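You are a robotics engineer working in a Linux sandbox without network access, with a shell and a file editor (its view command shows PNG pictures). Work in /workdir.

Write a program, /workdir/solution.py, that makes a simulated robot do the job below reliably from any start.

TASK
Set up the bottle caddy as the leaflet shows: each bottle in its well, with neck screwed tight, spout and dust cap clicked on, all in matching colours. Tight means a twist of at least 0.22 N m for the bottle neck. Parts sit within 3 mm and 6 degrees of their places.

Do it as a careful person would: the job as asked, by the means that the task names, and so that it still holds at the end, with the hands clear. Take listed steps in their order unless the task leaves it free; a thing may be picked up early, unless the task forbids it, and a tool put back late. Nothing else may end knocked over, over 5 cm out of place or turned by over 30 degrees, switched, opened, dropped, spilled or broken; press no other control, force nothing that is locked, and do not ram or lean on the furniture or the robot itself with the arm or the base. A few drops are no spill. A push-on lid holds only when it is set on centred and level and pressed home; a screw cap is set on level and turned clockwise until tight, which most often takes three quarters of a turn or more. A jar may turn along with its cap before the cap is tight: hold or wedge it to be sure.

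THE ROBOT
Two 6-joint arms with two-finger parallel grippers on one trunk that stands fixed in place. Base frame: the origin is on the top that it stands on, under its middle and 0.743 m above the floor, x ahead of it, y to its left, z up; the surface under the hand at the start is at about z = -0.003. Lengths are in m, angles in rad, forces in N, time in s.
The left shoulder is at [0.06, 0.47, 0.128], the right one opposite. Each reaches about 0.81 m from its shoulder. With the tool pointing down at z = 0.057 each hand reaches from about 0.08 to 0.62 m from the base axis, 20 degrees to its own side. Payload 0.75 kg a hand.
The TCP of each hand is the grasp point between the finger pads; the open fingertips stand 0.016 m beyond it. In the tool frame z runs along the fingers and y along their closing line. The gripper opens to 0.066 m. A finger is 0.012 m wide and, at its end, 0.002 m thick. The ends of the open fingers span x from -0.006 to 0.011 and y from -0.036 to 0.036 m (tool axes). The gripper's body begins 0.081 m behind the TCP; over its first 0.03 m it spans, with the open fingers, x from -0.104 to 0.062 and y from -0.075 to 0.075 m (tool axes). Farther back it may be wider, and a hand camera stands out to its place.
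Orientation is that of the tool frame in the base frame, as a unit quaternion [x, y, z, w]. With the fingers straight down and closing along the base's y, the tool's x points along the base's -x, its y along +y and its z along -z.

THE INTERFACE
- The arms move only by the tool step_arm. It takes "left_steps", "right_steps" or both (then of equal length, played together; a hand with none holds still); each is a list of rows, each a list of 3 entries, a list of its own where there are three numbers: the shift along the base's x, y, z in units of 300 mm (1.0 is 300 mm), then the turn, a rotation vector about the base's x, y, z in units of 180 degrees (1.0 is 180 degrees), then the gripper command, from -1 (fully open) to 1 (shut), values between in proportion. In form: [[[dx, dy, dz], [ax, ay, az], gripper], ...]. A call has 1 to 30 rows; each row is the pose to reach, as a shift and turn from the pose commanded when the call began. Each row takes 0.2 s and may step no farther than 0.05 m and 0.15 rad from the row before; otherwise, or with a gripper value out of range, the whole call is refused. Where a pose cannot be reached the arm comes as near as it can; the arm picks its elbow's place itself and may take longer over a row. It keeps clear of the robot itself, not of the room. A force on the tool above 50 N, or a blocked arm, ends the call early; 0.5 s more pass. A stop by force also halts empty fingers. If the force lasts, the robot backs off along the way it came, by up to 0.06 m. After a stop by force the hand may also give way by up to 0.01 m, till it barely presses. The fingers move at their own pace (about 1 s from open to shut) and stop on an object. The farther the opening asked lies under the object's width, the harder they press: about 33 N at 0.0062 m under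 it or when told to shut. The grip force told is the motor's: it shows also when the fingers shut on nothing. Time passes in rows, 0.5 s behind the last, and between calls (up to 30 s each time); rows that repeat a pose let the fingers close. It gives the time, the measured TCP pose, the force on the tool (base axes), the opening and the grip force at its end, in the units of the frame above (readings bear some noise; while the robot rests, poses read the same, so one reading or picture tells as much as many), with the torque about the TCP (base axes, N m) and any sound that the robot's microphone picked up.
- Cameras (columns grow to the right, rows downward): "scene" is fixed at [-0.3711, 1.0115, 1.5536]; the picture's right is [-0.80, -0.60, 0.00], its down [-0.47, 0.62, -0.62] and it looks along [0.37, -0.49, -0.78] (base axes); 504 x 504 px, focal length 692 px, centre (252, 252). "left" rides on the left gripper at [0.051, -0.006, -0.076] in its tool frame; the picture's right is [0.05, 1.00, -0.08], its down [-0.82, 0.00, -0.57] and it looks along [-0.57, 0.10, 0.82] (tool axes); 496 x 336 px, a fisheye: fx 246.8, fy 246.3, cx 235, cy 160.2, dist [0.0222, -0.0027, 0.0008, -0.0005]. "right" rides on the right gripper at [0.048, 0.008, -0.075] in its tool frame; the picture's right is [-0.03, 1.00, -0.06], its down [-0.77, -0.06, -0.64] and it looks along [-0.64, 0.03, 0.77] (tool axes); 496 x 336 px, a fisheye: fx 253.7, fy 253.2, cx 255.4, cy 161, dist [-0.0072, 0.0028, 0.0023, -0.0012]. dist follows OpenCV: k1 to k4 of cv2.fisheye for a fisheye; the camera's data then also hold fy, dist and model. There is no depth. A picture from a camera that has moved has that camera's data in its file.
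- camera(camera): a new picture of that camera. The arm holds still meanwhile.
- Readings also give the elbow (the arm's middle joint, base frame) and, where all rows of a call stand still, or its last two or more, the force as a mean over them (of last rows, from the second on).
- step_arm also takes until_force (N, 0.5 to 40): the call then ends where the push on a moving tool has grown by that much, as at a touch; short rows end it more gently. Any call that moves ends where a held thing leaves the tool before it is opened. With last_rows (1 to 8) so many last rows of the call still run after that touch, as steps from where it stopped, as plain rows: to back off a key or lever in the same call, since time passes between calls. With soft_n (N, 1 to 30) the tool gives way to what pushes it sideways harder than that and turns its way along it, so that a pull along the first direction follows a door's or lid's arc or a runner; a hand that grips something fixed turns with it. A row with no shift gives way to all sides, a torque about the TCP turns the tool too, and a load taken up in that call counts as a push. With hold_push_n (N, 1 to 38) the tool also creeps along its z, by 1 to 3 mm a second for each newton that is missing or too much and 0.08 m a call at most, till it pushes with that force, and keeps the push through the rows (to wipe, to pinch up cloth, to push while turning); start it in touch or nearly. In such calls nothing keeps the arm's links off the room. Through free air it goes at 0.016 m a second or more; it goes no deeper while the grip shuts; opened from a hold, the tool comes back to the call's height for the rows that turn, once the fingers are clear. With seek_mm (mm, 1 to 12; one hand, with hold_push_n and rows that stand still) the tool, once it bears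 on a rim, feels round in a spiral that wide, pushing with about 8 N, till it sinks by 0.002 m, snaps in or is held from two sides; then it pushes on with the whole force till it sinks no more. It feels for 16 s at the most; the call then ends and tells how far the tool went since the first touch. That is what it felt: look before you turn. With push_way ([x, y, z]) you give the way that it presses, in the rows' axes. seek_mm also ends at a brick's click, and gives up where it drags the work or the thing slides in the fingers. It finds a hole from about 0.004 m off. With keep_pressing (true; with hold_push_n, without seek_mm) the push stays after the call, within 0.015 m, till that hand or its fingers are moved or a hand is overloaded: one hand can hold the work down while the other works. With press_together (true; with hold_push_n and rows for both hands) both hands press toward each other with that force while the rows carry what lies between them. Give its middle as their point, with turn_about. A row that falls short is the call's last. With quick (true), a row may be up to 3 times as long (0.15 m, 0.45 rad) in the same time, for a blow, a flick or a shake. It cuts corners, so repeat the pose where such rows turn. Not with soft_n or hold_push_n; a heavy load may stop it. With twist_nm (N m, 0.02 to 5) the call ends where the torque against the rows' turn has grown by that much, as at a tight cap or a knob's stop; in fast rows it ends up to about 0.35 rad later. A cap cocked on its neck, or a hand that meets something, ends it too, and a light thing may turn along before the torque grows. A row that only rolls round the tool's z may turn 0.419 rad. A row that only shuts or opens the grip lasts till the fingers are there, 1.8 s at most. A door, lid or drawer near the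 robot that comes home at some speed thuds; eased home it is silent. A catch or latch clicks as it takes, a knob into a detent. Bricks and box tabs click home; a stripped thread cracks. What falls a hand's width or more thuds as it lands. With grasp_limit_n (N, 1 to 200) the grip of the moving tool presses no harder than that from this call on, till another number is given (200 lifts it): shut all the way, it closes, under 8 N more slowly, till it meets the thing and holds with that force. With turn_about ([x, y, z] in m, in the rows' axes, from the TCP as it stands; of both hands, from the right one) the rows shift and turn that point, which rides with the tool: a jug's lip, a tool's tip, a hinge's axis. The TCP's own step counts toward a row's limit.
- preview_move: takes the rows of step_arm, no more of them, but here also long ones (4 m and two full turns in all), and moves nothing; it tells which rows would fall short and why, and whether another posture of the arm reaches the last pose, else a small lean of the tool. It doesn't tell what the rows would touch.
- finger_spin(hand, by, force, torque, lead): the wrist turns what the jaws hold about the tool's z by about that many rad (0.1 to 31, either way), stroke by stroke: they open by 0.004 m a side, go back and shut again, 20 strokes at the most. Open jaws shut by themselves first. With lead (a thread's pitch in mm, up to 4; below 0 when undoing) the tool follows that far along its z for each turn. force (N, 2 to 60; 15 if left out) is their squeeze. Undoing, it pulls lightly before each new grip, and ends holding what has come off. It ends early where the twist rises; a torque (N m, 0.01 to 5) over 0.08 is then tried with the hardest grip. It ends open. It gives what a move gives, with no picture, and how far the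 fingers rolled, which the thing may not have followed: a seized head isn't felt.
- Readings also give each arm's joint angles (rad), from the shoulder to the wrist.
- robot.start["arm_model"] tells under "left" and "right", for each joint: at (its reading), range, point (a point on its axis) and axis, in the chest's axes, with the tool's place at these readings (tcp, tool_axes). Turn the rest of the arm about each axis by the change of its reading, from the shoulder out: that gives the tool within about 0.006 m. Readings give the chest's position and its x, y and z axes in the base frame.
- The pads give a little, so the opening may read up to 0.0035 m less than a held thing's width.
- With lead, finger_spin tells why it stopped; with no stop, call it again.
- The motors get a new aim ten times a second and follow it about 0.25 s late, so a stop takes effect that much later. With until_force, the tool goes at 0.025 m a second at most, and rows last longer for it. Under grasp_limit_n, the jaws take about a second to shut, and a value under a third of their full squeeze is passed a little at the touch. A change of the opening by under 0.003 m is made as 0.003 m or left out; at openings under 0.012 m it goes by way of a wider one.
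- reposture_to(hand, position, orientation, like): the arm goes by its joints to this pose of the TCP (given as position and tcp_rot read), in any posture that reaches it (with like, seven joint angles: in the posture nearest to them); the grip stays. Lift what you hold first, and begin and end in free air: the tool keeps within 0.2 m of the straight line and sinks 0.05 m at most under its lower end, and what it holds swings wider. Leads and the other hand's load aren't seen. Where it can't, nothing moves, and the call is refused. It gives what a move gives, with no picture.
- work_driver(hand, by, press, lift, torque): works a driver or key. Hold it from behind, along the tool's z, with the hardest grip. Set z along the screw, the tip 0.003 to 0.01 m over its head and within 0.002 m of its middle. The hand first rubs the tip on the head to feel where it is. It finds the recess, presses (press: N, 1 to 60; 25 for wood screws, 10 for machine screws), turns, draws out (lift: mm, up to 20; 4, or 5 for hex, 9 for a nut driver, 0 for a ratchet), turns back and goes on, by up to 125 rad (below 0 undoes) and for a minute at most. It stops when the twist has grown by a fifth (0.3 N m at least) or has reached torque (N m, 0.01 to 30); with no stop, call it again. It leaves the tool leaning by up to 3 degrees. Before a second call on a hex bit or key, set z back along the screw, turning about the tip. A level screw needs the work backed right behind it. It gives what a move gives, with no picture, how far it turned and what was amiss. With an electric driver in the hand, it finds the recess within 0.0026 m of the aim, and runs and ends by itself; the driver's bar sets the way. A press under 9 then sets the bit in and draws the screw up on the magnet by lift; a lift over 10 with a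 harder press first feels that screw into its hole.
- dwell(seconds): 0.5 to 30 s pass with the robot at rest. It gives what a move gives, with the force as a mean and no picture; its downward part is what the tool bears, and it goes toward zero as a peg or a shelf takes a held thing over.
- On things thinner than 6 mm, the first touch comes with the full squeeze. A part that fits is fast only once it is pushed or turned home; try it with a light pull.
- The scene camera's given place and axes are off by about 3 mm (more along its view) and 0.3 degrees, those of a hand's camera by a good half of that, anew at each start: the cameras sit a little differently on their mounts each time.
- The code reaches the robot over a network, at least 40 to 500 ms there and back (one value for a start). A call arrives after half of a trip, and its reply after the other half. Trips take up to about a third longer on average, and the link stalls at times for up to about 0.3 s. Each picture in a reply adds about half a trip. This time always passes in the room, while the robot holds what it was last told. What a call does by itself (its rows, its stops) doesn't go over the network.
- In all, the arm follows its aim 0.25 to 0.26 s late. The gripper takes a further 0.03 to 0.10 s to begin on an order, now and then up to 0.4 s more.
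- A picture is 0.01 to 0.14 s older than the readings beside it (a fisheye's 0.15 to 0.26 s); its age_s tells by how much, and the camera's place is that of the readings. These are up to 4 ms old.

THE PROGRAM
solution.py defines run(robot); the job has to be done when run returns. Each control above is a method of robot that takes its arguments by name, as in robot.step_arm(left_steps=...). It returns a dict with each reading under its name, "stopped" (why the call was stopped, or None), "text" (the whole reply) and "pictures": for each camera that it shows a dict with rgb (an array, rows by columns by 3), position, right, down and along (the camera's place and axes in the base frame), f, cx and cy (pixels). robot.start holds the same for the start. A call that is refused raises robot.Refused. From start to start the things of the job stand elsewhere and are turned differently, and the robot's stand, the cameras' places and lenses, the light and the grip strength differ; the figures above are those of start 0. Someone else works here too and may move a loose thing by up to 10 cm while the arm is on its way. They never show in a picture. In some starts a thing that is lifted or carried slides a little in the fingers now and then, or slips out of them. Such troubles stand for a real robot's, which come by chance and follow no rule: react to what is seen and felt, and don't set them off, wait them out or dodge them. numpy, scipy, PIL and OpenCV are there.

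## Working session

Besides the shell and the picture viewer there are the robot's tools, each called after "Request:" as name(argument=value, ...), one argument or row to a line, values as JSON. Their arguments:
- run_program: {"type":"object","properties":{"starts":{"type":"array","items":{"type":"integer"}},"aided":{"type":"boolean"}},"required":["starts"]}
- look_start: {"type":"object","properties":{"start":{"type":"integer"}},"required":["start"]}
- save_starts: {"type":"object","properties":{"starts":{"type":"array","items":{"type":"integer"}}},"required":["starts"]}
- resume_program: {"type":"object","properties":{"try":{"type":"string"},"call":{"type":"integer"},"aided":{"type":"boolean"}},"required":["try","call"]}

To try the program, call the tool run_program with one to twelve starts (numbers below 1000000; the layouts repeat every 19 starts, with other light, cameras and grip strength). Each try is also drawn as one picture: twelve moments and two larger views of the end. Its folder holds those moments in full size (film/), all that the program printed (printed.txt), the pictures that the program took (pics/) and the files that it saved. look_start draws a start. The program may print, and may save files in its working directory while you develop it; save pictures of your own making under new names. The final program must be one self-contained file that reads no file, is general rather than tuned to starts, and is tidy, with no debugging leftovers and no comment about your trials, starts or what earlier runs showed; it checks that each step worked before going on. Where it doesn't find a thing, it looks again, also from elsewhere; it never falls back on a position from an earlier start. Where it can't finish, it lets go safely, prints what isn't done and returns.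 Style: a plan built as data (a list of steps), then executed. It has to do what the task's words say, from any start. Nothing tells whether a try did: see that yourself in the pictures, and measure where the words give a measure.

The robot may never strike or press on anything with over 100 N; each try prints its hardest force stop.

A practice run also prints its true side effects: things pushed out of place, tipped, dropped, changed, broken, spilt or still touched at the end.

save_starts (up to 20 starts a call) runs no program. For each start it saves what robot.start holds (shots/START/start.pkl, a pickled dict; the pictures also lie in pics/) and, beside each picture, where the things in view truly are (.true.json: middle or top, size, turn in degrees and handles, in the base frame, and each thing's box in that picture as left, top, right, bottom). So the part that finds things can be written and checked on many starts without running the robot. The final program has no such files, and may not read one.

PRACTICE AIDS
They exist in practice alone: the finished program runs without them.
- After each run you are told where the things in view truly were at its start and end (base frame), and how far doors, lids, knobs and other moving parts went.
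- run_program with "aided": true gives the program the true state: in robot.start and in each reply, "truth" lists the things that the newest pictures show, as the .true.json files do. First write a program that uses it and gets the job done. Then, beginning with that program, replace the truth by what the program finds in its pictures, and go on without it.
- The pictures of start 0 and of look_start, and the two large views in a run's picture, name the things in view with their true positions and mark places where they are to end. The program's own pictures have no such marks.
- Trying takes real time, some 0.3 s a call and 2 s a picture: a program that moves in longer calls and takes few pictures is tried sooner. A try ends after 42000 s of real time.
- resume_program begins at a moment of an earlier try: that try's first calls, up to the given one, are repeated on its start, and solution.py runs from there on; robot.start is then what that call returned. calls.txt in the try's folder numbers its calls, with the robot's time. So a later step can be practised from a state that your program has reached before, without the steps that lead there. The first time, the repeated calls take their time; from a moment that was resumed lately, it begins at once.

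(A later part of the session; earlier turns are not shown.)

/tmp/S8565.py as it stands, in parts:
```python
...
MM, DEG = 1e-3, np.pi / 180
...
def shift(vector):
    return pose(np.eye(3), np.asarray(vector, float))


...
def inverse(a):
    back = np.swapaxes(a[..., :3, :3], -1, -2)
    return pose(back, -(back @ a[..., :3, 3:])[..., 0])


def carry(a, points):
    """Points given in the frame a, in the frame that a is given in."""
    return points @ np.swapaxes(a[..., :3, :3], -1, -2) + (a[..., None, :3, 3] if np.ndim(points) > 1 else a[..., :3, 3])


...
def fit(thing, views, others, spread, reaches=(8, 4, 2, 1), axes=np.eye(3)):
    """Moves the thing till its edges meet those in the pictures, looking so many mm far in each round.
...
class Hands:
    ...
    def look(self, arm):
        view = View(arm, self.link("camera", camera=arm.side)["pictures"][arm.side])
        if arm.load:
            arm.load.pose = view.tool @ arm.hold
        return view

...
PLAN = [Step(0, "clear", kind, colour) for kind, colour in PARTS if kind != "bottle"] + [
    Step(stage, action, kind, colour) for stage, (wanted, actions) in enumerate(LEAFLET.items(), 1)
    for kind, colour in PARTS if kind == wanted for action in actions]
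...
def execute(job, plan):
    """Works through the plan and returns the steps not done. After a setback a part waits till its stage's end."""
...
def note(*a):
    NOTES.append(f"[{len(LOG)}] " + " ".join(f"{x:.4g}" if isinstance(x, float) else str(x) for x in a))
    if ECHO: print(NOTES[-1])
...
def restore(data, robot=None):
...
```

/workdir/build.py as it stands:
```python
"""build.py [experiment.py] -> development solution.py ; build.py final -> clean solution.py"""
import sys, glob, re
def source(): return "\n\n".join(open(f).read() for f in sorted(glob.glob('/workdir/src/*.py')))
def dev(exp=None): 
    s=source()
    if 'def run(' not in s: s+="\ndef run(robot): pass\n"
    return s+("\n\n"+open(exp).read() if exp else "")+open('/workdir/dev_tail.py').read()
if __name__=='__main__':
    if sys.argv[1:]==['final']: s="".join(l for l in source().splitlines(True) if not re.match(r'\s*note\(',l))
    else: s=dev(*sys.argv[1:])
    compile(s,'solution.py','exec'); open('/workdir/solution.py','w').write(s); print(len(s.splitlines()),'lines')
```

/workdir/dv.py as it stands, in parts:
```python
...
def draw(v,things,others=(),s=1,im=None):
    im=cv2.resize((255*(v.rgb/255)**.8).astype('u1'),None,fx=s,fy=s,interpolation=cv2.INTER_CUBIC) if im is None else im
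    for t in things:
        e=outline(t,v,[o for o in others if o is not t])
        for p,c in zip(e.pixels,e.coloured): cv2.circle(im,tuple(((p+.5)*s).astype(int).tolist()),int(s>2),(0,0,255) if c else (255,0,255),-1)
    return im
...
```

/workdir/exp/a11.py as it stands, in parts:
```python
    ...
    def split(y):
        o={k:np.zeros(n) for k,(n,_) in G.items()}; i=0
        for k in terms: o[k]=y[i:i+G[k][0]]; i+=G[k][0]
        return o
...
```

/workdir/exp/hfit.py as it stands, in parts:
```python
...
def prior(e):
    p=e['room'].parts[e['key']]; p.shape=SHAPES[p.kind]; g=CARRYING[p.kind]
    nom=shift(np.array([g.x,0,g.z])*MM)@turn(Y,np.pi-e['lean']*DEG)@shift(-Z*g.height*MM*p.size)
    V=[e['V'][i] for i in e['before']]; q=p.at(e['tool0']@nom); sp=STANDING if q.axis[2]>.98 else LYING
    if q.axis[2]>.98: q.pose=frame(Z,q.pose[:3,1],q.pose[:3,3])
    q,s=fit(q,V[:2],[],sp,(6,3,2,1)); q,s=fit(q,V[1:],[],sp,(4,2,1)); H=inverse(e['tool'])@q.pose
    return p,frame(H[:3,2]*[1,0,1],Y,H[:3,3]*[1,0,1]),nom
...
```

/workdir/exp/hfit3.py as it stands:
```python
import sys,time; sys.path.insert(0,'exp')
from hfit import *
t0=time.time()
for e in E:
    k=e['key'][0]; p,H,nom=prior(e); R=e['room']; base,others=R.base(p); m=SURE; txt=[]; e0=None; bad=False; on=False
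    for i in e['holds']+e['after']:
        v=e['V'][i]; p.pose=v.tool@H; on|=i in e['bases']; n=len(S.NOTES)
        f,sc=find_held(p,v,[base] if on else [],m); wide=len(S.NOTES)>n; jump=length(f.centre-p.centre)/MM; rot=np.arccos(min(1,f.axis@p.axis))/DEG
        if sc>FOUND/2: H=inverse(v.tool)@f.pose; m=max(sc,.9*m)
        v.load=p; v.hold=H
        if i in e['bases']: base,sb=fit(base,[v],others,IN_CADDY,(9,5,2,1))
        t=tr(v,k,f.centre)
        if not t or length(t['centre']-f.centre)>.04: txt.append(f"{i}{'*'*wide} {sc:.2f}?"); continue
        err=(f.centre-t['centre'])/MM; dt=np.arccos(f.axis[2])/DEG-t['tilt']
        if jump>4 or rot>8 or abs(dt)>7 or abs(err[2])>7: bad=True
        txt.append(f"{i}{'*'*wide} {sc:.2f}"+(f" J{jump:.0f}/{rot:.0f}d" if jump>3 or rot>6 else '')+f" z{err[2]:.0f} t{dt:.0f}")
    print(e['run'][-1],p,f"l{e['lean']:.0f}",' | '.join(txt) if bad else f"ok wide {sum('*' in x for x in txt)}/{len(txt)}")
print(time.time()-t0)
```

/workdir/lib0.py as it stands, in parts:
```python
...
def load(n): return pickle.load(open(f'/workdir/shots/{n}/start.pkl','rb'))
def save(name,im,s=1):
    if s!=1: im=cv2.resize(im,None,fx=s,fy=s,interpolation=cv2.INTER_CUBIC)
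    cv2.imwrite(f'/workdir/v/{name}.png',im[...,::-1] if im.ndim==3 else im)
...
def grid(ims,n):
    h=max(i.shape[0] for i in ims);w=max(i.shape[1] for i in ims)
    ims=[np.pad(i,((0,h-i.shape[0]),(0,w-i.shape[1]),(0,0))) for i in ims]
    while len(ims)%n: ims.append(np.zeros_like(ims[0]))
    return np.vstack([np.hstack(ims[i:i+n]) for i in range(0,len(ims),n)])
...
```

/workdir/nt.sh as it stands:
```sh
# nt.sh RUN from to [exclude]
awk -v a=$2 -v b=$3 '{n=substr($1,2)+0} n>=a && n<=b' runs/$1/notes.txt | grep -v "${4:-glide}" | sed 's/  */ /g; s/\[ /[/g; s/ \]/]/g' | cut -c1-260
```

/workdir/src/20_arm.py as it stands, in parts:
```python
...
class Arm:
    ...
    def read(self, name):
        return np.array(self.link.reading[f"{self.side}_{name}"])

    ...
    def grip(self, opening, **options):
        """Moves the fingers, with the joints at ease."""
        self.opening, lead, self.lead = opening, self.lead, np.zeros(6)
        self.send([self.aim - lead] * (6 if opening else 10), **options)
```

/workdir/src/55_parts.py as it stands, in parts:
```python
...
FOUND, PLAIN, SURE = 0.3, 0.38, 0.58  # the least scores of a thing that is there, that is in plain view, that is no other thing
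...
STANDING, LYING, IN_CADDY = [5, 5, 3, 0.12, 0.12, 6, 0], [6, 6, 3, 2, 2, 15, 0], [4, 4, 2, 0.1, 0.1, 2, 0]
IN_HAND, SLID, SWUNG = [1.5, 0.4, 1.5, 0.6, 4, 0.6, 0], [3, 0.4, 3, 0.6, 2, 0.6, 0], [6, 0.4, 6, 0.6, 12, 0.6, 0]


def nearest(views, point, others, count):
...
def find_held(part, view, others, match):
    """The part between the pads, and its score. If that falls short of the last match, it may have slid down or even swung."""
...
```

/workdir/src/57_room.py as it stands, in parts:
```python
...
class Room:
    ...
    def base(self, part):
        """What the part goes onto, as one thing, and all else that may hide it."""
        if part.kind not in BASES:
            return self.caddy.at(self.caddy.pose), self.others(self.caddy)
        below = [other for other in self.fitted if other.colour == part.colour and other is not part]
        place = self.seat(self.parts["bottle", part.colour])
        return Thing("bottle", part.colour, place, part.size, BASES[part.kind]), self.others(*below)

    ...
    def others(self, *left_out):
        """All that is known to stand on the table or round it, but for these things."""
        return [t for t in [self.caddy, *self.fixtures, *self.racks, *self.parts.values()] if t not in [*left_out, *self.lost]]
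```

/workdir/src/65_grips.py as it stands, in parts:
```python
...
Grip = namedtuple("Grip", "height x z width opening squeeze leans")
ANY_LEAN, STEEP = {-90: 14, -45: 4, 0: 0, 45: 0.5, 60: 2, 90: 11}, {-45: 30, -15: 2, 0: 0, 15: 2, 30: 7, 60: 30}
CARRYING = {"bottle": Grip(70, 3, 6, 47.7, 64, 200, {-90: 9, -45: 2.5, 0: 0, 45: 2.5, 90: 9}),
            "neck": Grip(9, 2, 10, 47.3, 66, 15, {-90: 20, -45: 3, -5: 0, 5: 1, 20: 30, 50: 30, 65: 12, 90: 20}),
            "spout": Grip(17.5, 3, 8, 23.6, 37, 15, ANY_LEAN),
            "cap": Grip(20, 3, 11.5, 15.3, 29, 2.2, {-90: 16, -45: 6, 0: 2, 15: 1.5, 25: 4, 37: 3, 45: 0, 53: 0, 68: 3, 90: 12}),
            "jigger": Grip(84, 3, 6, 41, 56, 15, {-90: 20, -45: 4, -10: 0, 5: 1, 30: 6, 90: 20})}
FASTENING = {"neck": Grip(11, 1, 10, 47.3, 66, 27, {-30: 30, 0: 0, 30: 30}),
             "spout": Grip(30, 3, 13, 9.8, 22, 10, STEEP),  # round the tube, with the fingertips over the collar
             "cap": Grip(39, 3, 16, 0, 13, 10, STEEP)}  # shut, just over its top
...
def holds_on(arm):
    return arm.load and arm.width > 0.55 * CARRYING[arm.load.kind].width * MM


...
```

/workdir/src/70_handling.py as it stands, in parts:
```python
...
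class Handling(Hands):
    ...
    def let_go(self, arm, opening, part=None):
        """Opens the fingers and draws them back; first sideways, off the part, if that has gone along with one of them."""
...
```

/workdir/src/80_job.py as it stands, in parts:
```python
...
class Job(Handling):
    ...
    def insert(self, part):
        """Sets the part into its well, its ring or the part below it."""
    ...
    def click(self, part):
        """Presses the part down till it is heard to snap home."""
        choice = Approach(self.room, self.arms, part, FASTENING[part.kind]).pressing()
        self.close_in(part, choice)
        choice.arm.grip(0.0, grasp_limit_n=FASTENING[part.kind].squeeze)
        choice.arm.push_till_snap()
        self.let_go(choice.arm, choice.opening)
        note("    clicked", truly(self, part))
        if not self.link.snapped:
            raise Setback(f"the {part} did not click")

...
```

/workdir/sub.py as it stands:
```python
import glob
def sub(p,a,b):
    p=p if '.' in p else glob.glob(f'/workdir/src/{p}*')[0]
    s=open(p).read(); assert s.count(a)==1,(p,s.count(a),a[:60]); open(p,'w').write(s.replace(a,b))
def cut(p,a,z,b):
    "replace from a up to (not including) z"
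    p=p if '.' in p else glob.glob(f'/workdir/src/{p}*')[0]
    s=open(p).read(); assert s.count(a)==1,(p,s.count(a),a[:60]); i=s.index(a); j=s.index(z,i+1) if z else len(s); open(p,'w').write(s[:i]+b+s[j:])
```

```bash
cd /workdir && sed -n 14,110p src/70_handling.py && sh nt.sh 029_start30 1036 1075 "glide\|settle" | cut -c1-220
```

```text
class Handling(Hands):
    """Takes, carries and sets down parts."""

    def refit(self, thing, views, others, spread, reaches=(4, 2, 1), least=FOUND / 2):
        """The thing's pose as these views show it."""
        found, score = fit(thing, views, others, spread, reaches)
        note("    refit", thing, len(views), round(score, 2), ((found.centre - thing.centre) / MM).round(1), (gap(found.pose, thing.pose)[1] / DEG).round(1), snap(found, views[-1], others))
        if score < least:
            raise Setback(f"the {thing} is not where it should be")
        return same_turn(thing, found)

    def close_in(self, part, choice):
        """Brings the open fingers round the part, correcting the way by pictures."""
        arm, views = choice.arm, []
        arm.opening = FULL_OPENING
        self.come_over(arm, part.pose @ choice.tool @ shift(-Z * 0.06))
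        arm.opening = choice.opening
        self.reach(arm, part.pose @ choice.tool @ shift(-Z * 0.06))
        others, spread = self.room.others(part), STANDING if abs(part.axis[2]) > 0.998 else LYING
        loose = part not in self.room.fitted
        least = FOUND / 2 + loose * (PLAIN - FOUND / 2) / (1 + self.room.setbacks[part])
        for back, reaches in ((0.022, (9, 5, 2, 1)), (0.0, (4, 2, 1))):
            views.append(self.look(arm))
            part.pose = self.refit(part, views, others, spread, reaches, FOUND / 2 if back else least)
            if loose and not back and wrong_way_round(part, views, others):
                part.pose = flipped(part).pose
                raise Surprise(f"the {part} lies the other way round")
            arm.settle(shift(Z * 4 * MM) @ part.pose @ choice.tool @ shift(-Z * back))
        part.pose = self.refit(part, [views[-1], self.look(arm)], others, spread)
        if length(gap(part.pose @ choice.tool, arm.pose)[0][:2]) > 2 * MM:
            arm.settle(shift(Z * 4 * MM) @ part.pose @ choice.tool)
        arm.lower(part.pose @ choice.tool)
        if length(gap(part.pose @ choice.tool, arm.pose)[0] * [1, 1, 0.9]) > 6 * MM:
            raise Setback(f"the fingers did not get round the {part}")

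    def take(self, part, choice):
        arm, part.pose = choice.arm, choice.place
        tips = carry(part.pose @ choice.tool, hand_bulk(choice.opening)[:, :3])
        lift = max(0, 3.8 * MM - tips[:, 2].min() + part.bottom)
        choice = choice._replace(tool=shift(lift * part.pose[2, :3]) @ choice.tool)
        self.close_in(part, choice)
        grip, hold = CARRYING[part.kind], inverse(choice.tool)
        widest = (part.height if endwise(hold) else grip.width * MM * part.size) + 3.5 * MM
        arm.grip(0.0, grasp_limit_n=grip.squeeze)
        if arm.width > widest:
            arm.grip(0.0)
        note("    took", part, arm.width / MM, widest / MM - 3.5, arm.read("grasp_force"), lift / MM, arm.read("force"))
        if not 0.45 * grip.width * MM < arm.width < widest:
            self.let_go(arm, choice.opening, part)
            raise Setback(f"the fingers did not close rightly on the {part}")
        move, spin = gap(inverse(arm.pose) @ part.pose @ choice.tool, np.eye(4))
        arm.hold = shift(move * [1, 0, 1]) @ turn(Y, spin[1]) @ hold  # the pads centre the part and turn it their way
        arm.load, arm.match = part, SURE
        arm.line(shift(Z * 0.05) @ arm.tool(arm.meant))
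        self.check_hold(arm)

    def check_hold(self, arm, *others):
        """Measures how the part sits in the hand. Returns the view."""
        part, view = arm.load, self.look(arm)
        if not holds_on(arm):
            raise Setback(f"the {part} is not in the hand")
        found, score = find_held(part, view, others, arm.match)
        note("    hold", part, round(score, 2), ((found.centre - part.centre) @ view.tool[:3, :3] / MM).round(1), (gap(found.pose, part.pose)[1] @ view.tool[:3, :3] / DEG).round(1), snap(found, view, others))
        if score > FOUND / 2:
            part.pose, arm.match = same_turn(part, found), max(score, 0.9 * arm.match)
        view.hold = arm.hold = inverse(view.tool) @ part.pose
        return view

    def let_go(self, arm, opening, part=None):
        """Opens the fingers and draws them back; first sideways, off the part, if that has gone along with one of them."""
        if arm.load:
            arm.load.pose, arm.load = arm.pose @ arm.hold, None
        arm.grip(opening)
        tool = arm.tool(arm.meant)
        if part:
            found, score = fit(part, [self.look(arm)], self.room.others(part), [2, 9, 2, 4, 2, 2, 0], (10, 5, 2, 1), tool[:3, :3])
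            aside = carry(inverse(arm.pose), found.centre)[1]
            note("    released", score, aside / MM)
            if score > FOUND and abs(aside) > 4.5 * MM:
                arm.line(tool @ shift(Y * 0.75 * aside), 0.2, free=False)
        arm.line(tool @ shift(-Z * 0.04))

    def put_down(self, choice):
        arm, part = choice.arm, choice.arm.load
        place = choice.place @ choice.tool @ arm.hold
        self.come_over(arm, shift(Z * 0.03) @ place @ inverse(arm.hold))
        self.reach(arm, shift(Z * 0.03) @ place @ inverse(arm.hold))
        self.check_hold(arm)
        check_lean(choice)
        arm.line(shift(Z * 0.007) @ place @ inverse(arm.hold))
        arm.lower(shift(-Z * 0.003) @ place @ inverse(arm.hold))
        self.let_go(arm, choice.opening, part)
        part.pose = self.refit(part, [self.look(arm)], self.room.others(part), LYING, (6, 3, 1))

    def fetch(self, part):
        """Gets the part into a hand that can take it to its seat. Returns how."""
        for _ in range(4):
[1036] seated 0.65 [0.1 -0.8 -0.6] 0.7213 #230 ([('bottle', [321, 52, 67], 0), ('neck', [321, 52, 130], 0), ('spout', [321, 52, 169], 0)], array([316.4, 53. , 170.6]))
[1036] caddy 0.6 [-0. 0.4 0.] -9.836
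[1036] STEP click orange spout checkpoint 1036
[1036] choice orange spout [0.2, 3.7] left 0
[1041] refit orange spout 1 0.49 [-0.6 1.4 0.9] [0. -0. 0.1] #231
[1041] open end False
[1043] refit orange spout 2 0.58 [-0.2 -0.7 1.3] [0. -0. 0.4] #232
[1043] open end False
[1048] refit orange spout 2 0.6 [-0.2 -0.2 -0.4] [0. -0. -0.1] #233
[1049] lower 0.4128 [0.1 -0.8 3.3] [7.4 -10.7 3.8]
[1050] lower -2.894 [-0. -0.6 -0.9] [6.9 -12.4 3.8]
[1052] push [1.2 0.2 2.] [1.1 -3.4 2.6]
[1053] push [1. -0. 1.8] [2.6 -2.6 5.3]
[1054] push [1.1 0.1 1.7] [0.4 0.9 3.2]
[1055] push [1.1 -0.2 1.6] [4.3 -7. 12.3]
[1056] push [1. -0.2 1.5] [5.2 -6.9 15.9]
[1057] push [1. -0.3 1.3] [0.4 -0.3 13.7]
[1058] robot: step_arm ['heard: snap']
[1058] push [0.6 0.5 0.2] [4.8 -6.8 19.]
[1062] clicked ([('bottle', [319, 54, 111], 1), ('neck', [318, 54, 174], 1), ('spout', [317, 55, 211], 1)], array([315.5, 53.9, 169.2]))
[1062] STEP insert green cap checkpoint 1062
[1062] choice green cap [11.9, 18.7, 8.5, 25.8] left -90
[1063] robot: step_arm ['heard: thud']
[1070] red cap [0.2663 0.3859 0.0063] 3 0.8415
[1070] relocate red cap [0.0, 0.0, 0.84] [0.2848 0.3282 0.0059] [0.2663 0.3859 0.0063] [0.9773 0.2097 -0.0316] ['#234', '#235', '#236']
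[1070] SETBACK insert green cap the red cap has been moved
[1070] STEP insert green cap checkpoint 1070
[1070] choice green cap [11.9, 18.7, 8.5, 25.8] left -90
[1074] refit green cap 1 0.9 [0.4 -0.2 0.] [0.4 0.2 0.3] #237
[1074] open end 0.4904
```

```bash
cd /workdir && cat > /tmp/e.py <<'EOF'
from sub import *
cut('70','    def let_go(','    def put_down','''    def let_go(self, arm, opening, part=None):
        """Opens the fingers and draws them back; first sideways, off the part, as long as that goes along with one of them."""
        if arm.load:
            arm.load.pose, arm.load = arm.pose @ arm.hold, None
        arm.grip(opening)
        tool = arm.tool(arm.meant)
        for _ in range(3 if part else 0):
            part, score = fit(part, [self.look(arm)], self.room.others(self.link.workpiece), RELEASED, (10, 5, 2, 1), tool[:3, :3])
            aside = carry(inverse(arm.pose), part.centre)[1]
            note("    released", score, aside / MM, arm.read("force"))
            if score < FOUND or abs(aside) < 4.2 * MM:
                break
            tool = tool @ shift(Y * np.clip(0.75 * aside, -5 * MM, 5 * MM))
            arm.line(tool, 0.2, free=False)
        arm.line(tool @ shift(-Z * 0.04))

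''')
sub('70','''        tool = arm.tool(arm.meant)
        for _ in range(3 if part else 0):
            part, score = fit(part, [self.look(arm)], self.room.others(self.link.workpiece), RELEASED''','''        tool, others = arm.tool(arm.meant), self.room.others(part)
        for _ in range(3 if part else 0):
            part, score = fit(part, [self.look(arm)], others, RELEASED''')
sub('55',"[6, 0.4, 6, 0.6, 12, 0.6, 0]\n","[6, 0.4, 6, 0.6, 12, 0.6, 0]\nRELEASED = [2, 9, 2, 4, 2, 2, 0]\n")
sub('65',"arm.width > 0.55 *","arm.width > 0.45 *")
sub('80',"self.let_go(choice.arm, choice.opening)","self.let_go(choice.arm, choice.opening, part)")
EOF
PYTHONPATH=. python3 /tmp/e.py; cat > exp/res.py <<'EOF'
RUN, CALL, COUNT = "029_start30", 1036, 1
def experiment(robot):
    h = restore(open(f"/workdir/runs/{RUN}/state_{CALL}.pkl", "rb").read(), robot)
    line = [l for l in open(f"/workdir/runs/{RUN}/notes.txt") if l.strip().endswith(f"checkpoint {CALL}")][-1].split()
    k = next(i for i, s in enumerate(PLAN) if s.stage and [s.action, s.colour, s.kind] == line[2:5])
    print(execute(h, PLAN[k:k + COUNT]))
EOF
python3 build.py exp/res.py
```

```text
1982 lines
```

Request:
resume_program(
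  try="029_start30",
  call=1036,
  aided=true,
)

```text
start 30: the program ran to its end; ended at 1838 s after 27 calls; force stops 0; side effects: none; picture: runs/030_start30/film.png
truly, at the start (base frame, m): lime bottle middle [0.353, 0.315, 0.05], turned -75.0 degrees; orange bottle middle [0.308, 0.409, 0.05], turned 73.0 degrees; hibiscus bottle middle [0.436, 0.143, 0.05], turned 117.0 degrees; agave bottle middle [0.635, 0.354, 0.05], turned 97.0 degrees; copper jigger middle [0.061, -0.32, 0.04], turned 81.0 degrees; bottle neck middle [0.555, -0.279, 0.02], turned -168.0 degrees; pour spout middle [0.502, -0.395, 0.009], turned -86.0 degrees; dust cap middle [0.146, 0.242, 0.005], turned -148.0 degrees; bottle neck middle [0.355, -0.318, 0.02], turned 64.0 degrees; pour spout middle [0.442, -0.153, 0.01], turned -130.0 degrees; dust cap middle [0.451, 0.261, 0.005], turned 103.0 degrees; bottle neck middle [0.026, -0.109, 0.02], turned 128.0 degrees; dust cap middle [0.29, 0.325, 0.005], turned 114.0 degrees; bottle neck middle [0.276, -0.332, 0.02], turned 5.0 degrees; pour spout middle [0.437, 0.031, 0.01], turned -66.0 degrees; dust cap middle [0.212, 0.098, 0.006], turned -154.0 degrees
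truly, at the end (base frame, m): lime bottle middle [0.335, 0.126, 0.067], turned 169.0 degrees; orange bottle middle [0.322, 0.052, 0.067], turned -100.0 degrees; hibiscus bottle middle [0.308, -0.023, 0.067], turned 169.0 degrees; agave bottle middle [0.294, -0.098, 0.067], turned -10.0 degrees; copper jigger middle [0.061, -0.32, 0.04], turned 81.0 degrees; bottle neck middle [0.335, 0.126, 0.13], turned -45.0 degrees; pour spout middle [0.335, 0.126, 0.167], turned 165.0 degrees; dust cap middle [0.146, 0.242, 0.005], turned -148.0 degrees; bottle neck middle [0.322, 0.052, 0.13], turned 34.0 degrees; pour spout middle [0.322, 0.052, 0.167], turned 178.0 degrees; dust cap middle [0.451, 0.261, 0.005], turned 103.0 degrees; bottle neck middle [0.308, -0.023, 0.13], turned -69.0 degrees; pour spout middle [0.308, -0.023, 0.167], turned -32.0 degrees; dust cap middle [0.29, 0.325, 0.005], turned 114.0 degrees; bottle neck middle [0.294, -0.098, 0.13], turned -32.0 degrees; pour spout middle [0.294, -0.098, 0.167], turned 171.0 degrees
[]
```

```bash
cd /workdir && cut -c1-200 runs/030_start30/notes.txt | tail -22; python3 - <<'EOF'
import pickle
st,L=pickle.load(open('/workdir/runs/029_start30/log.pkl','rb'))
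for i in range(1049,1063):
    o=L[i][2]; print(i+1,L[i][0],o.get('left_gripper_width'),o.get('left_grasp_force'),o.get('left_force'),o.get('left_position'))
st,L=pickle.load(open('/workdir/runs/030_start30/log.pkl','rb'))
for i in range(13,len(L)):
    o=L[i][2]; print(i+1,L[i][0],o.get('left_gripper_width'),o.get('left_grasp_force'),o.get('left_force'),o.get('left_position'))
EOF
```

```text
[8]         settle 2 [ 0.4 -0.2 -0.5]
[9]     refit orange spout 2 0.57 [-0.3 -0.8  1.9] [ 0.  -0.   0.3] #1
[10]         glide 4 [ 0.4  0.5 -0.2] [ 0.4 -0.4  1.4  1.7 -0.3 -0.5]
[10]         settle 0 [-0.4 -0.5  0.2]
[11]     refit orange spout 2 0.58 [ 0.2  0.3 -1.1] [ 0.  -0.   0.1] #2
[12]         glide 2 [0.3 0.1 0.7] [-0.3  0.3 -2.8  2.3  2.2 -0.6]
[12]       lower 1.138 [0.3 0.1 1.8] [  7.2 -13.2   2.9]
[13]         glide 2 [0.2 0.4 1.8] [ 0.1  0.  -5.9  1.3  6.5 -0.3]
[13]       lower -0.862 [0.2 0.4 0.9] [  6.8 -13.    3.9]
[15]       push [1.2 0.2 0.8] [ 5.9 -9.4  7.1]
[16]       push [0.6 0.6 0.6] [ 1.2 -2.6  4.7]
[17]       push [0.4 0.4 0.6] [ 2.1 -1.9  6.6]
[18]       push [0.8 0.4 0.5] [ 2.6 -3.7 10.4]
[19]       push [0.7 0.6 0.5] [-0.7  4.3  7.7]
[20]       push [0.6 0.6 0.4] [-2.2  5.9 11.6]
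[21]       push [0.9 0.2 0.4] [ 1.6 -1.5 17.9]
[22]    robot: step_arm ['heard: snap']
[22]       push [ 0.9 -0.1 -0.6] [ 1.7 -1.3 18. ]
[25]     released 0.6418 0.7078 [ 3.  -4.4  1.8]
[26]         glide 6 [0.4 0.4 2.1] [-0.6 -2.1 -3.8  4.3  2.3  3.1]
[27]     clicked ([('bottle', [322, 52, 67], 0), ('neck', [322, 52, 130], 0), ('spout', [322, 52, 167], 0)], array([315.6,  53.5, 170.1]))
[27] real 59.27 cpu 0.4597
1050 step_arm 0.022 0.0 [6.9, -12.4, 3.8] [0.3198, 0.0491, 0.1826]
1051 step_arm 0.0085 14.6 [-0.1, -1.7, 0.1] [0.3212, 0.0504, 0.1827]
1052 step_arm 0.0085 14.7 [1.1, -3.4, 2.6] [0.321, 0.0499, 0.1827]
1053 step_arm 0.0085 15.1 [2.6, -2.6, 5.3] [0.3211, 0.0495, 0.1828]
1054 step_arm 0.0085 14.9 [0.4, 0.9, 3.2] [0.3211, 0.0496, 0.1827]
1055 step_arm 0.0085 15.0 [4.3, -7.0, 12.3] [0.321, 0.0496, 0.1824]
1056 step_arm 0.0085 14.8 [5.2, -6.9, 15.9] [0.3209, 0.0496, 0.1823]
1057 step_arm 0.0085 14.6 [0.4, -0.3, 13.7] [0.3207, 0.0495, 0.1822]
1058 step_arm 0.0085 15.0 [4.8, -6.8, 19.0] [0.3202, 0.0499, 0.1812]
1059 step_arm 0.0085 14.3 [-4.1, 6.1, -0.4] [0.3209, 0.0502, 0.1826]
1060 step_arm 0.0224 0.0 [1.0, -3.5, -0.7] [0.3217, 0.05, 0.1828]
1061 step_arm 0.0224 0.1 [-7.0, 10.5, -6.8] [0.3225, 0.0505, 0.2251]
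1062 camera None None None None
1063 step_arm 0.0657 0.0 [1.4, -4.4, 2.1] [0.1526, 0.2337, 0.1564]
14 step_arm 0.0085 15.2 [7.0, -12.5, 5.7] [0.321, 0.0493, 0.1846]
15 step_arm 0.0085 13.8 [5.9, -9.4, 7.1] [0.321, 0.0495, 0.1844]
16 step_arm 0.0085 15.1 [1.2, -2.6, 4.7] [0.3205, 0.0499, 0.1845]
17 step_arm 0.0085 15.0 [2.1, -1.9, 6.6] [0.3204, 0.0498, 0.1844]
18 step_arm 0.0085 14.9 [2.6, -3.7, 10.4] [0.3206, 0.0498, 0.1843]
19 step_arm 0.0085 15.4 [-0.7, 4.3, 7.7] [0.3205, 0.0499, 0.1843]
20 step_arm 0.0085 14.8 [-2.2, 5.9, 11.6] [0.3204, 0.0498, 0.184]
21 step_arm 0.0085 14.5 [1.6, -1.5, 17.9] [0.3207, 0.0494, 0.184]
22 step_arm 0.0085 14.8 [1.7, -1.3, 18.0] [0.3208, 0.0494, 0.1831]
23 step_arm 0.0085 14.6 [-2.8, 4.2, -0.2] [0.3207, 0.05, 0.1847]
24 step_arm 0.0215 0.1 [3.0, -4.4, 1.8] [0.3217, 0.0493, 0.1848]
25 camera None None None None
26 step_arm 0.0215 0.1 [-6.9, 11.1, -5.3] [0.3209, 0.0504, 0.227]
27 camera None None None None
```

```bash
cd /workdir && cat > /tmp/e.py <<'EOF'
from sub import *
sub('80',"self.let_go(choice.arm, choice.opening, part)","self.let_go(choice.arm, CARRYING[part.kind].opening * MM)")
sub('65',"Grip(30, 3, 13, 9.8, 22, 10, STEEP)","Grip(30, 3, 13, 9.8, 20, 10, STEEP)")
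EOF
PYTHONPATH=. python3 /tmp/e.py; cat exp/hfit.py | head -30; ./py exp/hfit3.py | grep -v " ok wide" | cut -c1-330; ./py exp/hdata.py 028_start0 028_start9 028_start6;  ./py exp/hfit3.py | grep -v " ok wide" | cut -c1-330
```

```text
from dv import *
S.ECHO=False
E=pickle.load(open('/tmp/eps.pkl','rb'))
def prior(e):
    p=e['room'].parts[e['key']]; p.shape=SHAPES[p.kind]; g=CARRYING[p.kind]
    nom=shift(np.array([g.x,0,g.z])*MM)@turn(Y,np.pi-e['lean']*DEG)@shift(-Z*g.height*MM*p.size)
    V=[e['V'][i] for i in e['before']]; q=p.at(e['tool0']@nom); sp=STANDING if q.axis[2]>.98 else LYING
    if q.axis[2]>.98: q.pose=frame(Z,q.pose[:3,1],q.pose[:3,3])
    q,s=fit(q,V[:2],[],sp,(6,3,2,1)); q,s=fit(q,V[1:],[],sp,(4,2,1)); H=inverse(e['tool'])@q.pose
    return p,frame(H[:3,2]*[1,0,1],Y,H[:3,3]*[1,0,1]),nom
def tr(v,k,near): return min((t for t in v.truth if t['name'].endswith(k)),key=lambda t:length(t['centre']-near),default=None)
if __name__=='__main__':
  C=[(e,*prior(e)) for e in E if e['key'][0]=='cap']
  for a in (.5,.8,1.,1.3):
    for off in (15.1,15.5,15.9):
        R=[]
        for e,p,H,nom in C:
            for i in e['holds'][:2]:
                v=e['V'][i]; s=1-v.width/(off*MM*p.size); oval=np.diag([1,1,1,1,1,1-s])+a*s*np.outer(np.eye(6)[5],np.eye(6)[3]); q=p.at(v.tool@H); q.shape=Shape(p.shape.pieces/MM@oval,[],p.shape.folds/MM@oval,2)
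                f,sc=fit(q,[v],[],IN_HAND,(4,2,1,.6),v.tool[:3,:3]); R.append([sc,*((f.centre-q.centre)@v.tool[:3,:3]/MM),(gap(f.pose,q.pose)[1]@v.tool[:3,:3]/DEG)[1]])
        print(a,off,np.mean(R,0).round(2),np.std(R,0).round(2))
9 orange bottle l23 198* 0.49 z5 t-0 | 202* 0.51 z4 t-2 | 207* 0.56 z4 t-2 | 212* 0.57 z4 t-2 | 220* 0.57 z4 t-1 | 223* 0.56 z4 t-2 | 228* 0.56 z4 t-1 | 232* 0.56 z4 t-1 | 238* 0.58 z3 t-1 | 241* 0.57 z4 t-2 | 246* 0.58 z4 t-1 | 249* 0.57 z3 t-1 | 256* 0.57 z3 t-1 | 259* 0.56 z3 t-2 | 263* 0.56 z3 t-1 | 268* 0.57 z4 t-1 | 277* 0
9 yellow bottle l15 487* 0.47 z5 t1 | 491* 0.57 z5 t1 | 496* 0.71 J14/1d z-8 t0 | 500 0.70 z-8 t0 | 510 0.64 z-8 t0 | 517 0.62 z-9 t2
25.080763816833496
61
0 green bottle l0 88 0.67 J3/1d z-2 t0 | 93* 0.79 J10/1d z-2 t-1 | 95 0.79 z-2 t-1 | 100 0.78 z-2 t-0 | 110 0.72 z-3 t-1 | 113 0.74 z-2 t-0 | 116 0.79 z-2 t-1 | 121 0.79 z-2 t-0 | 125 0.77 z-2 t-1 | 128 0.77 z-2 t0 | 131 0.78 z-2 t-0 | 134 0.78 z-2 t-0 | 136 0.78 z-2 t-0 | 143 0.75 z-2 t0 | 148 0.74 z-2 t1
9 red bottle l7 204* 0.82 J21/2d z-3 t1 | 208 0.86 z-2 t-1 | 210 0.87 z-1 t-1 | 212 0.89 z1 t-0 | 222 0.85 z1 t-1 | 225 0.85 z1 t-1 | 228 0.89 z1 t-1 | 233 0.89 z1 t-1 | 238 0.89 z1 t-1 | 248 0.86 z1 t-1 | 251 0.85 z1 t-1 | 254 0.88 z1 t-0 | 259 0.89 z0 t-1 | 264 0.88 z1 t-1 | 274 0.84 z0 t-1 | 280 0.84 z0 t-1
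9 green neck l-30 396 0.67 z-2 t-1 | 401 0.73 z-7 t-1 | 406 0.71 z-7 t0 | 410 0.72 z-7 t-1 | 422 0.72 z-7 t0
9 orange neck l-135 698* 0.49 z-8 t-2 | 703 0.65 J3/1d z-6 t2
9 orange neck l-67 807 0.82 z-2 t2 | 812* 0.68 z-7 t-2 | 817 0.71 z-7 t-2 | 821 0.72 z-8 t-2 | 831* 0.54 z-7 t1
9 green cap l38 1762* 0.49 z1 t0 | 1766 0.71 z-0 t-0 | 1768 0.71 z-1 t0 | 1773 0.67 z-1 t0 | 1780* 0.55 z-6 t-8 | 1785 0.64 z-5 t-1 | 1791* 0.65 J5/1d z-14 t6
6 orange cap l38 1170* 0.44 z-2 t1 | 1175 0.70 z-2 t1 | 1180 0.71 z-1 t1 | 1183 0.71 z-1 t1 | 1193* 0.75 J4/62d z1 t-9 | 1198* 0.69 J5/2d z-0 t-11 | 1201 0.74 z-1 t-11 | 1206 0.78 z-1 t-10 | 1211 0.74 z-2 t-7 | 1219* 0.04 z-6 t14
6 red cap l52 1248 0.83 z-3 t1 | 1252 0.73 z-5 t1 | 1257 0.70 z-6 t1 | 1262 0.74 z-6 t1 | 1272* 0.61 J8/2d z-13 t-33 | 1275* 0.52 z-13 t-32 | 1280* 0.51 z-12 t12 | 1284* 0.46 z-11 t24 | 1289 0.59 z-8 t41 | 1292* 0.55 z-8 t41 | 1296* 0.52 z-9 t41 | 1301* 0.49 z-9 t41 | 1306* 0.53 z-8 t41 | 1309* 0.56 z-7 t41 | 1313* 0.56 z-7 t41 
6 red cap l23 1515 0.63 z-1 t1 | 1519* 0.41 z-2 t1 | 1524* 0.36 z-2 t2 | 1529* 0.39 z-3 t2 | 1539* 0.43 J5/4d z-2 t6 | 1542* 0.42 z-1 t5 | 1545* 0.53 z-2 t4 | 1550* 0.36 z-2 t-3 | 1555* 0.48 z-2 t-1 | 1563* 0.43 z-2 t-2 | 1567* 0.41 z-2 t-2 | 1572* 0.46 z-3 t-2
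22.07572841644287
```

```bash
cd /workdir && ./py exp/hdata.py 029_start29 && cat > /tmp/t.py <<'EOF'
import sys; sys.path.insert(0,'exp')
from hfit import *
ims=[]
for e in E:
    if e['holds'][0] not in (487,198): continue
    p,H,nom=prior(e); R=e['room']; base,others=R.base(p); m=SURE
    for i in e['holds'][:4]:
        v=e['V'][i]; p.pose=v.tool@H; S.ECHO=True; f,sc=find_held(p,v,[base],m); H=inverse(v.tool)@f.pose; m=max(sc,.9*m)
        if i in (491,496,202,207): ims.append(draw(v,[f],[],1.2))
save('a',grid(ims,2))
EOF
./py /tmp/t.py
```

```text
24
[0]     slid? 0.4896 0.4873 0.58
[0]     slid? 0.5063 0.5129 0.522
[0]     slid? 0.5622 0.5641 0.5063
[0]     slid? 0.5712 0.5737 0.5622
[0]     slid? 0.4729 0.5009 0.58
[0]     slid? 0.5665 0.7057 0.522
[0]     slid? 0.5565 0.7137 0.5665Traceback (most recent call last):
  File "/tmp/t.py", line 5, in <module>
    if e['holds'][0] not in (487,198): continue
       ~~~~~~~~~~^^^
IndexError: list index out of range
```

View /workdir/v/a.png

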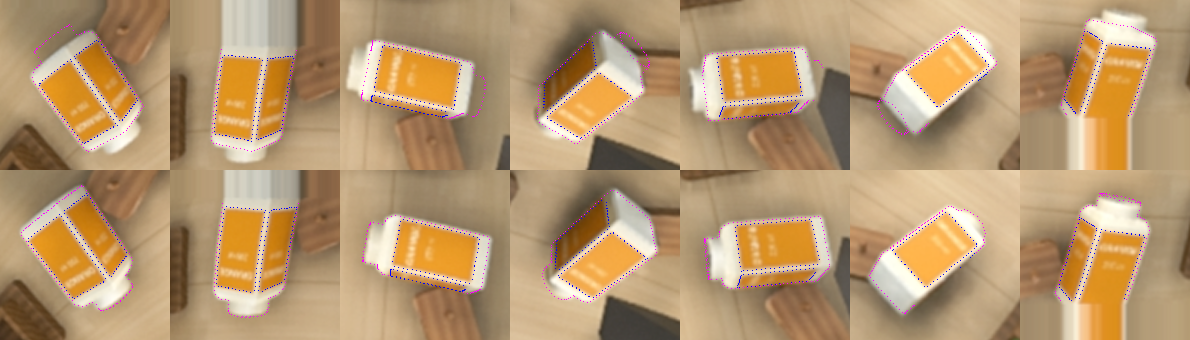

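```bash
cd /workdir && sed -i "s/if e\['holds'\]\[0\] not in (487,198)/if e['holds'][:1] not in ([487],[198])/" /tmp/t.py && ./py /tmp/t.py >/dev/null
```

```text
(no output)
```

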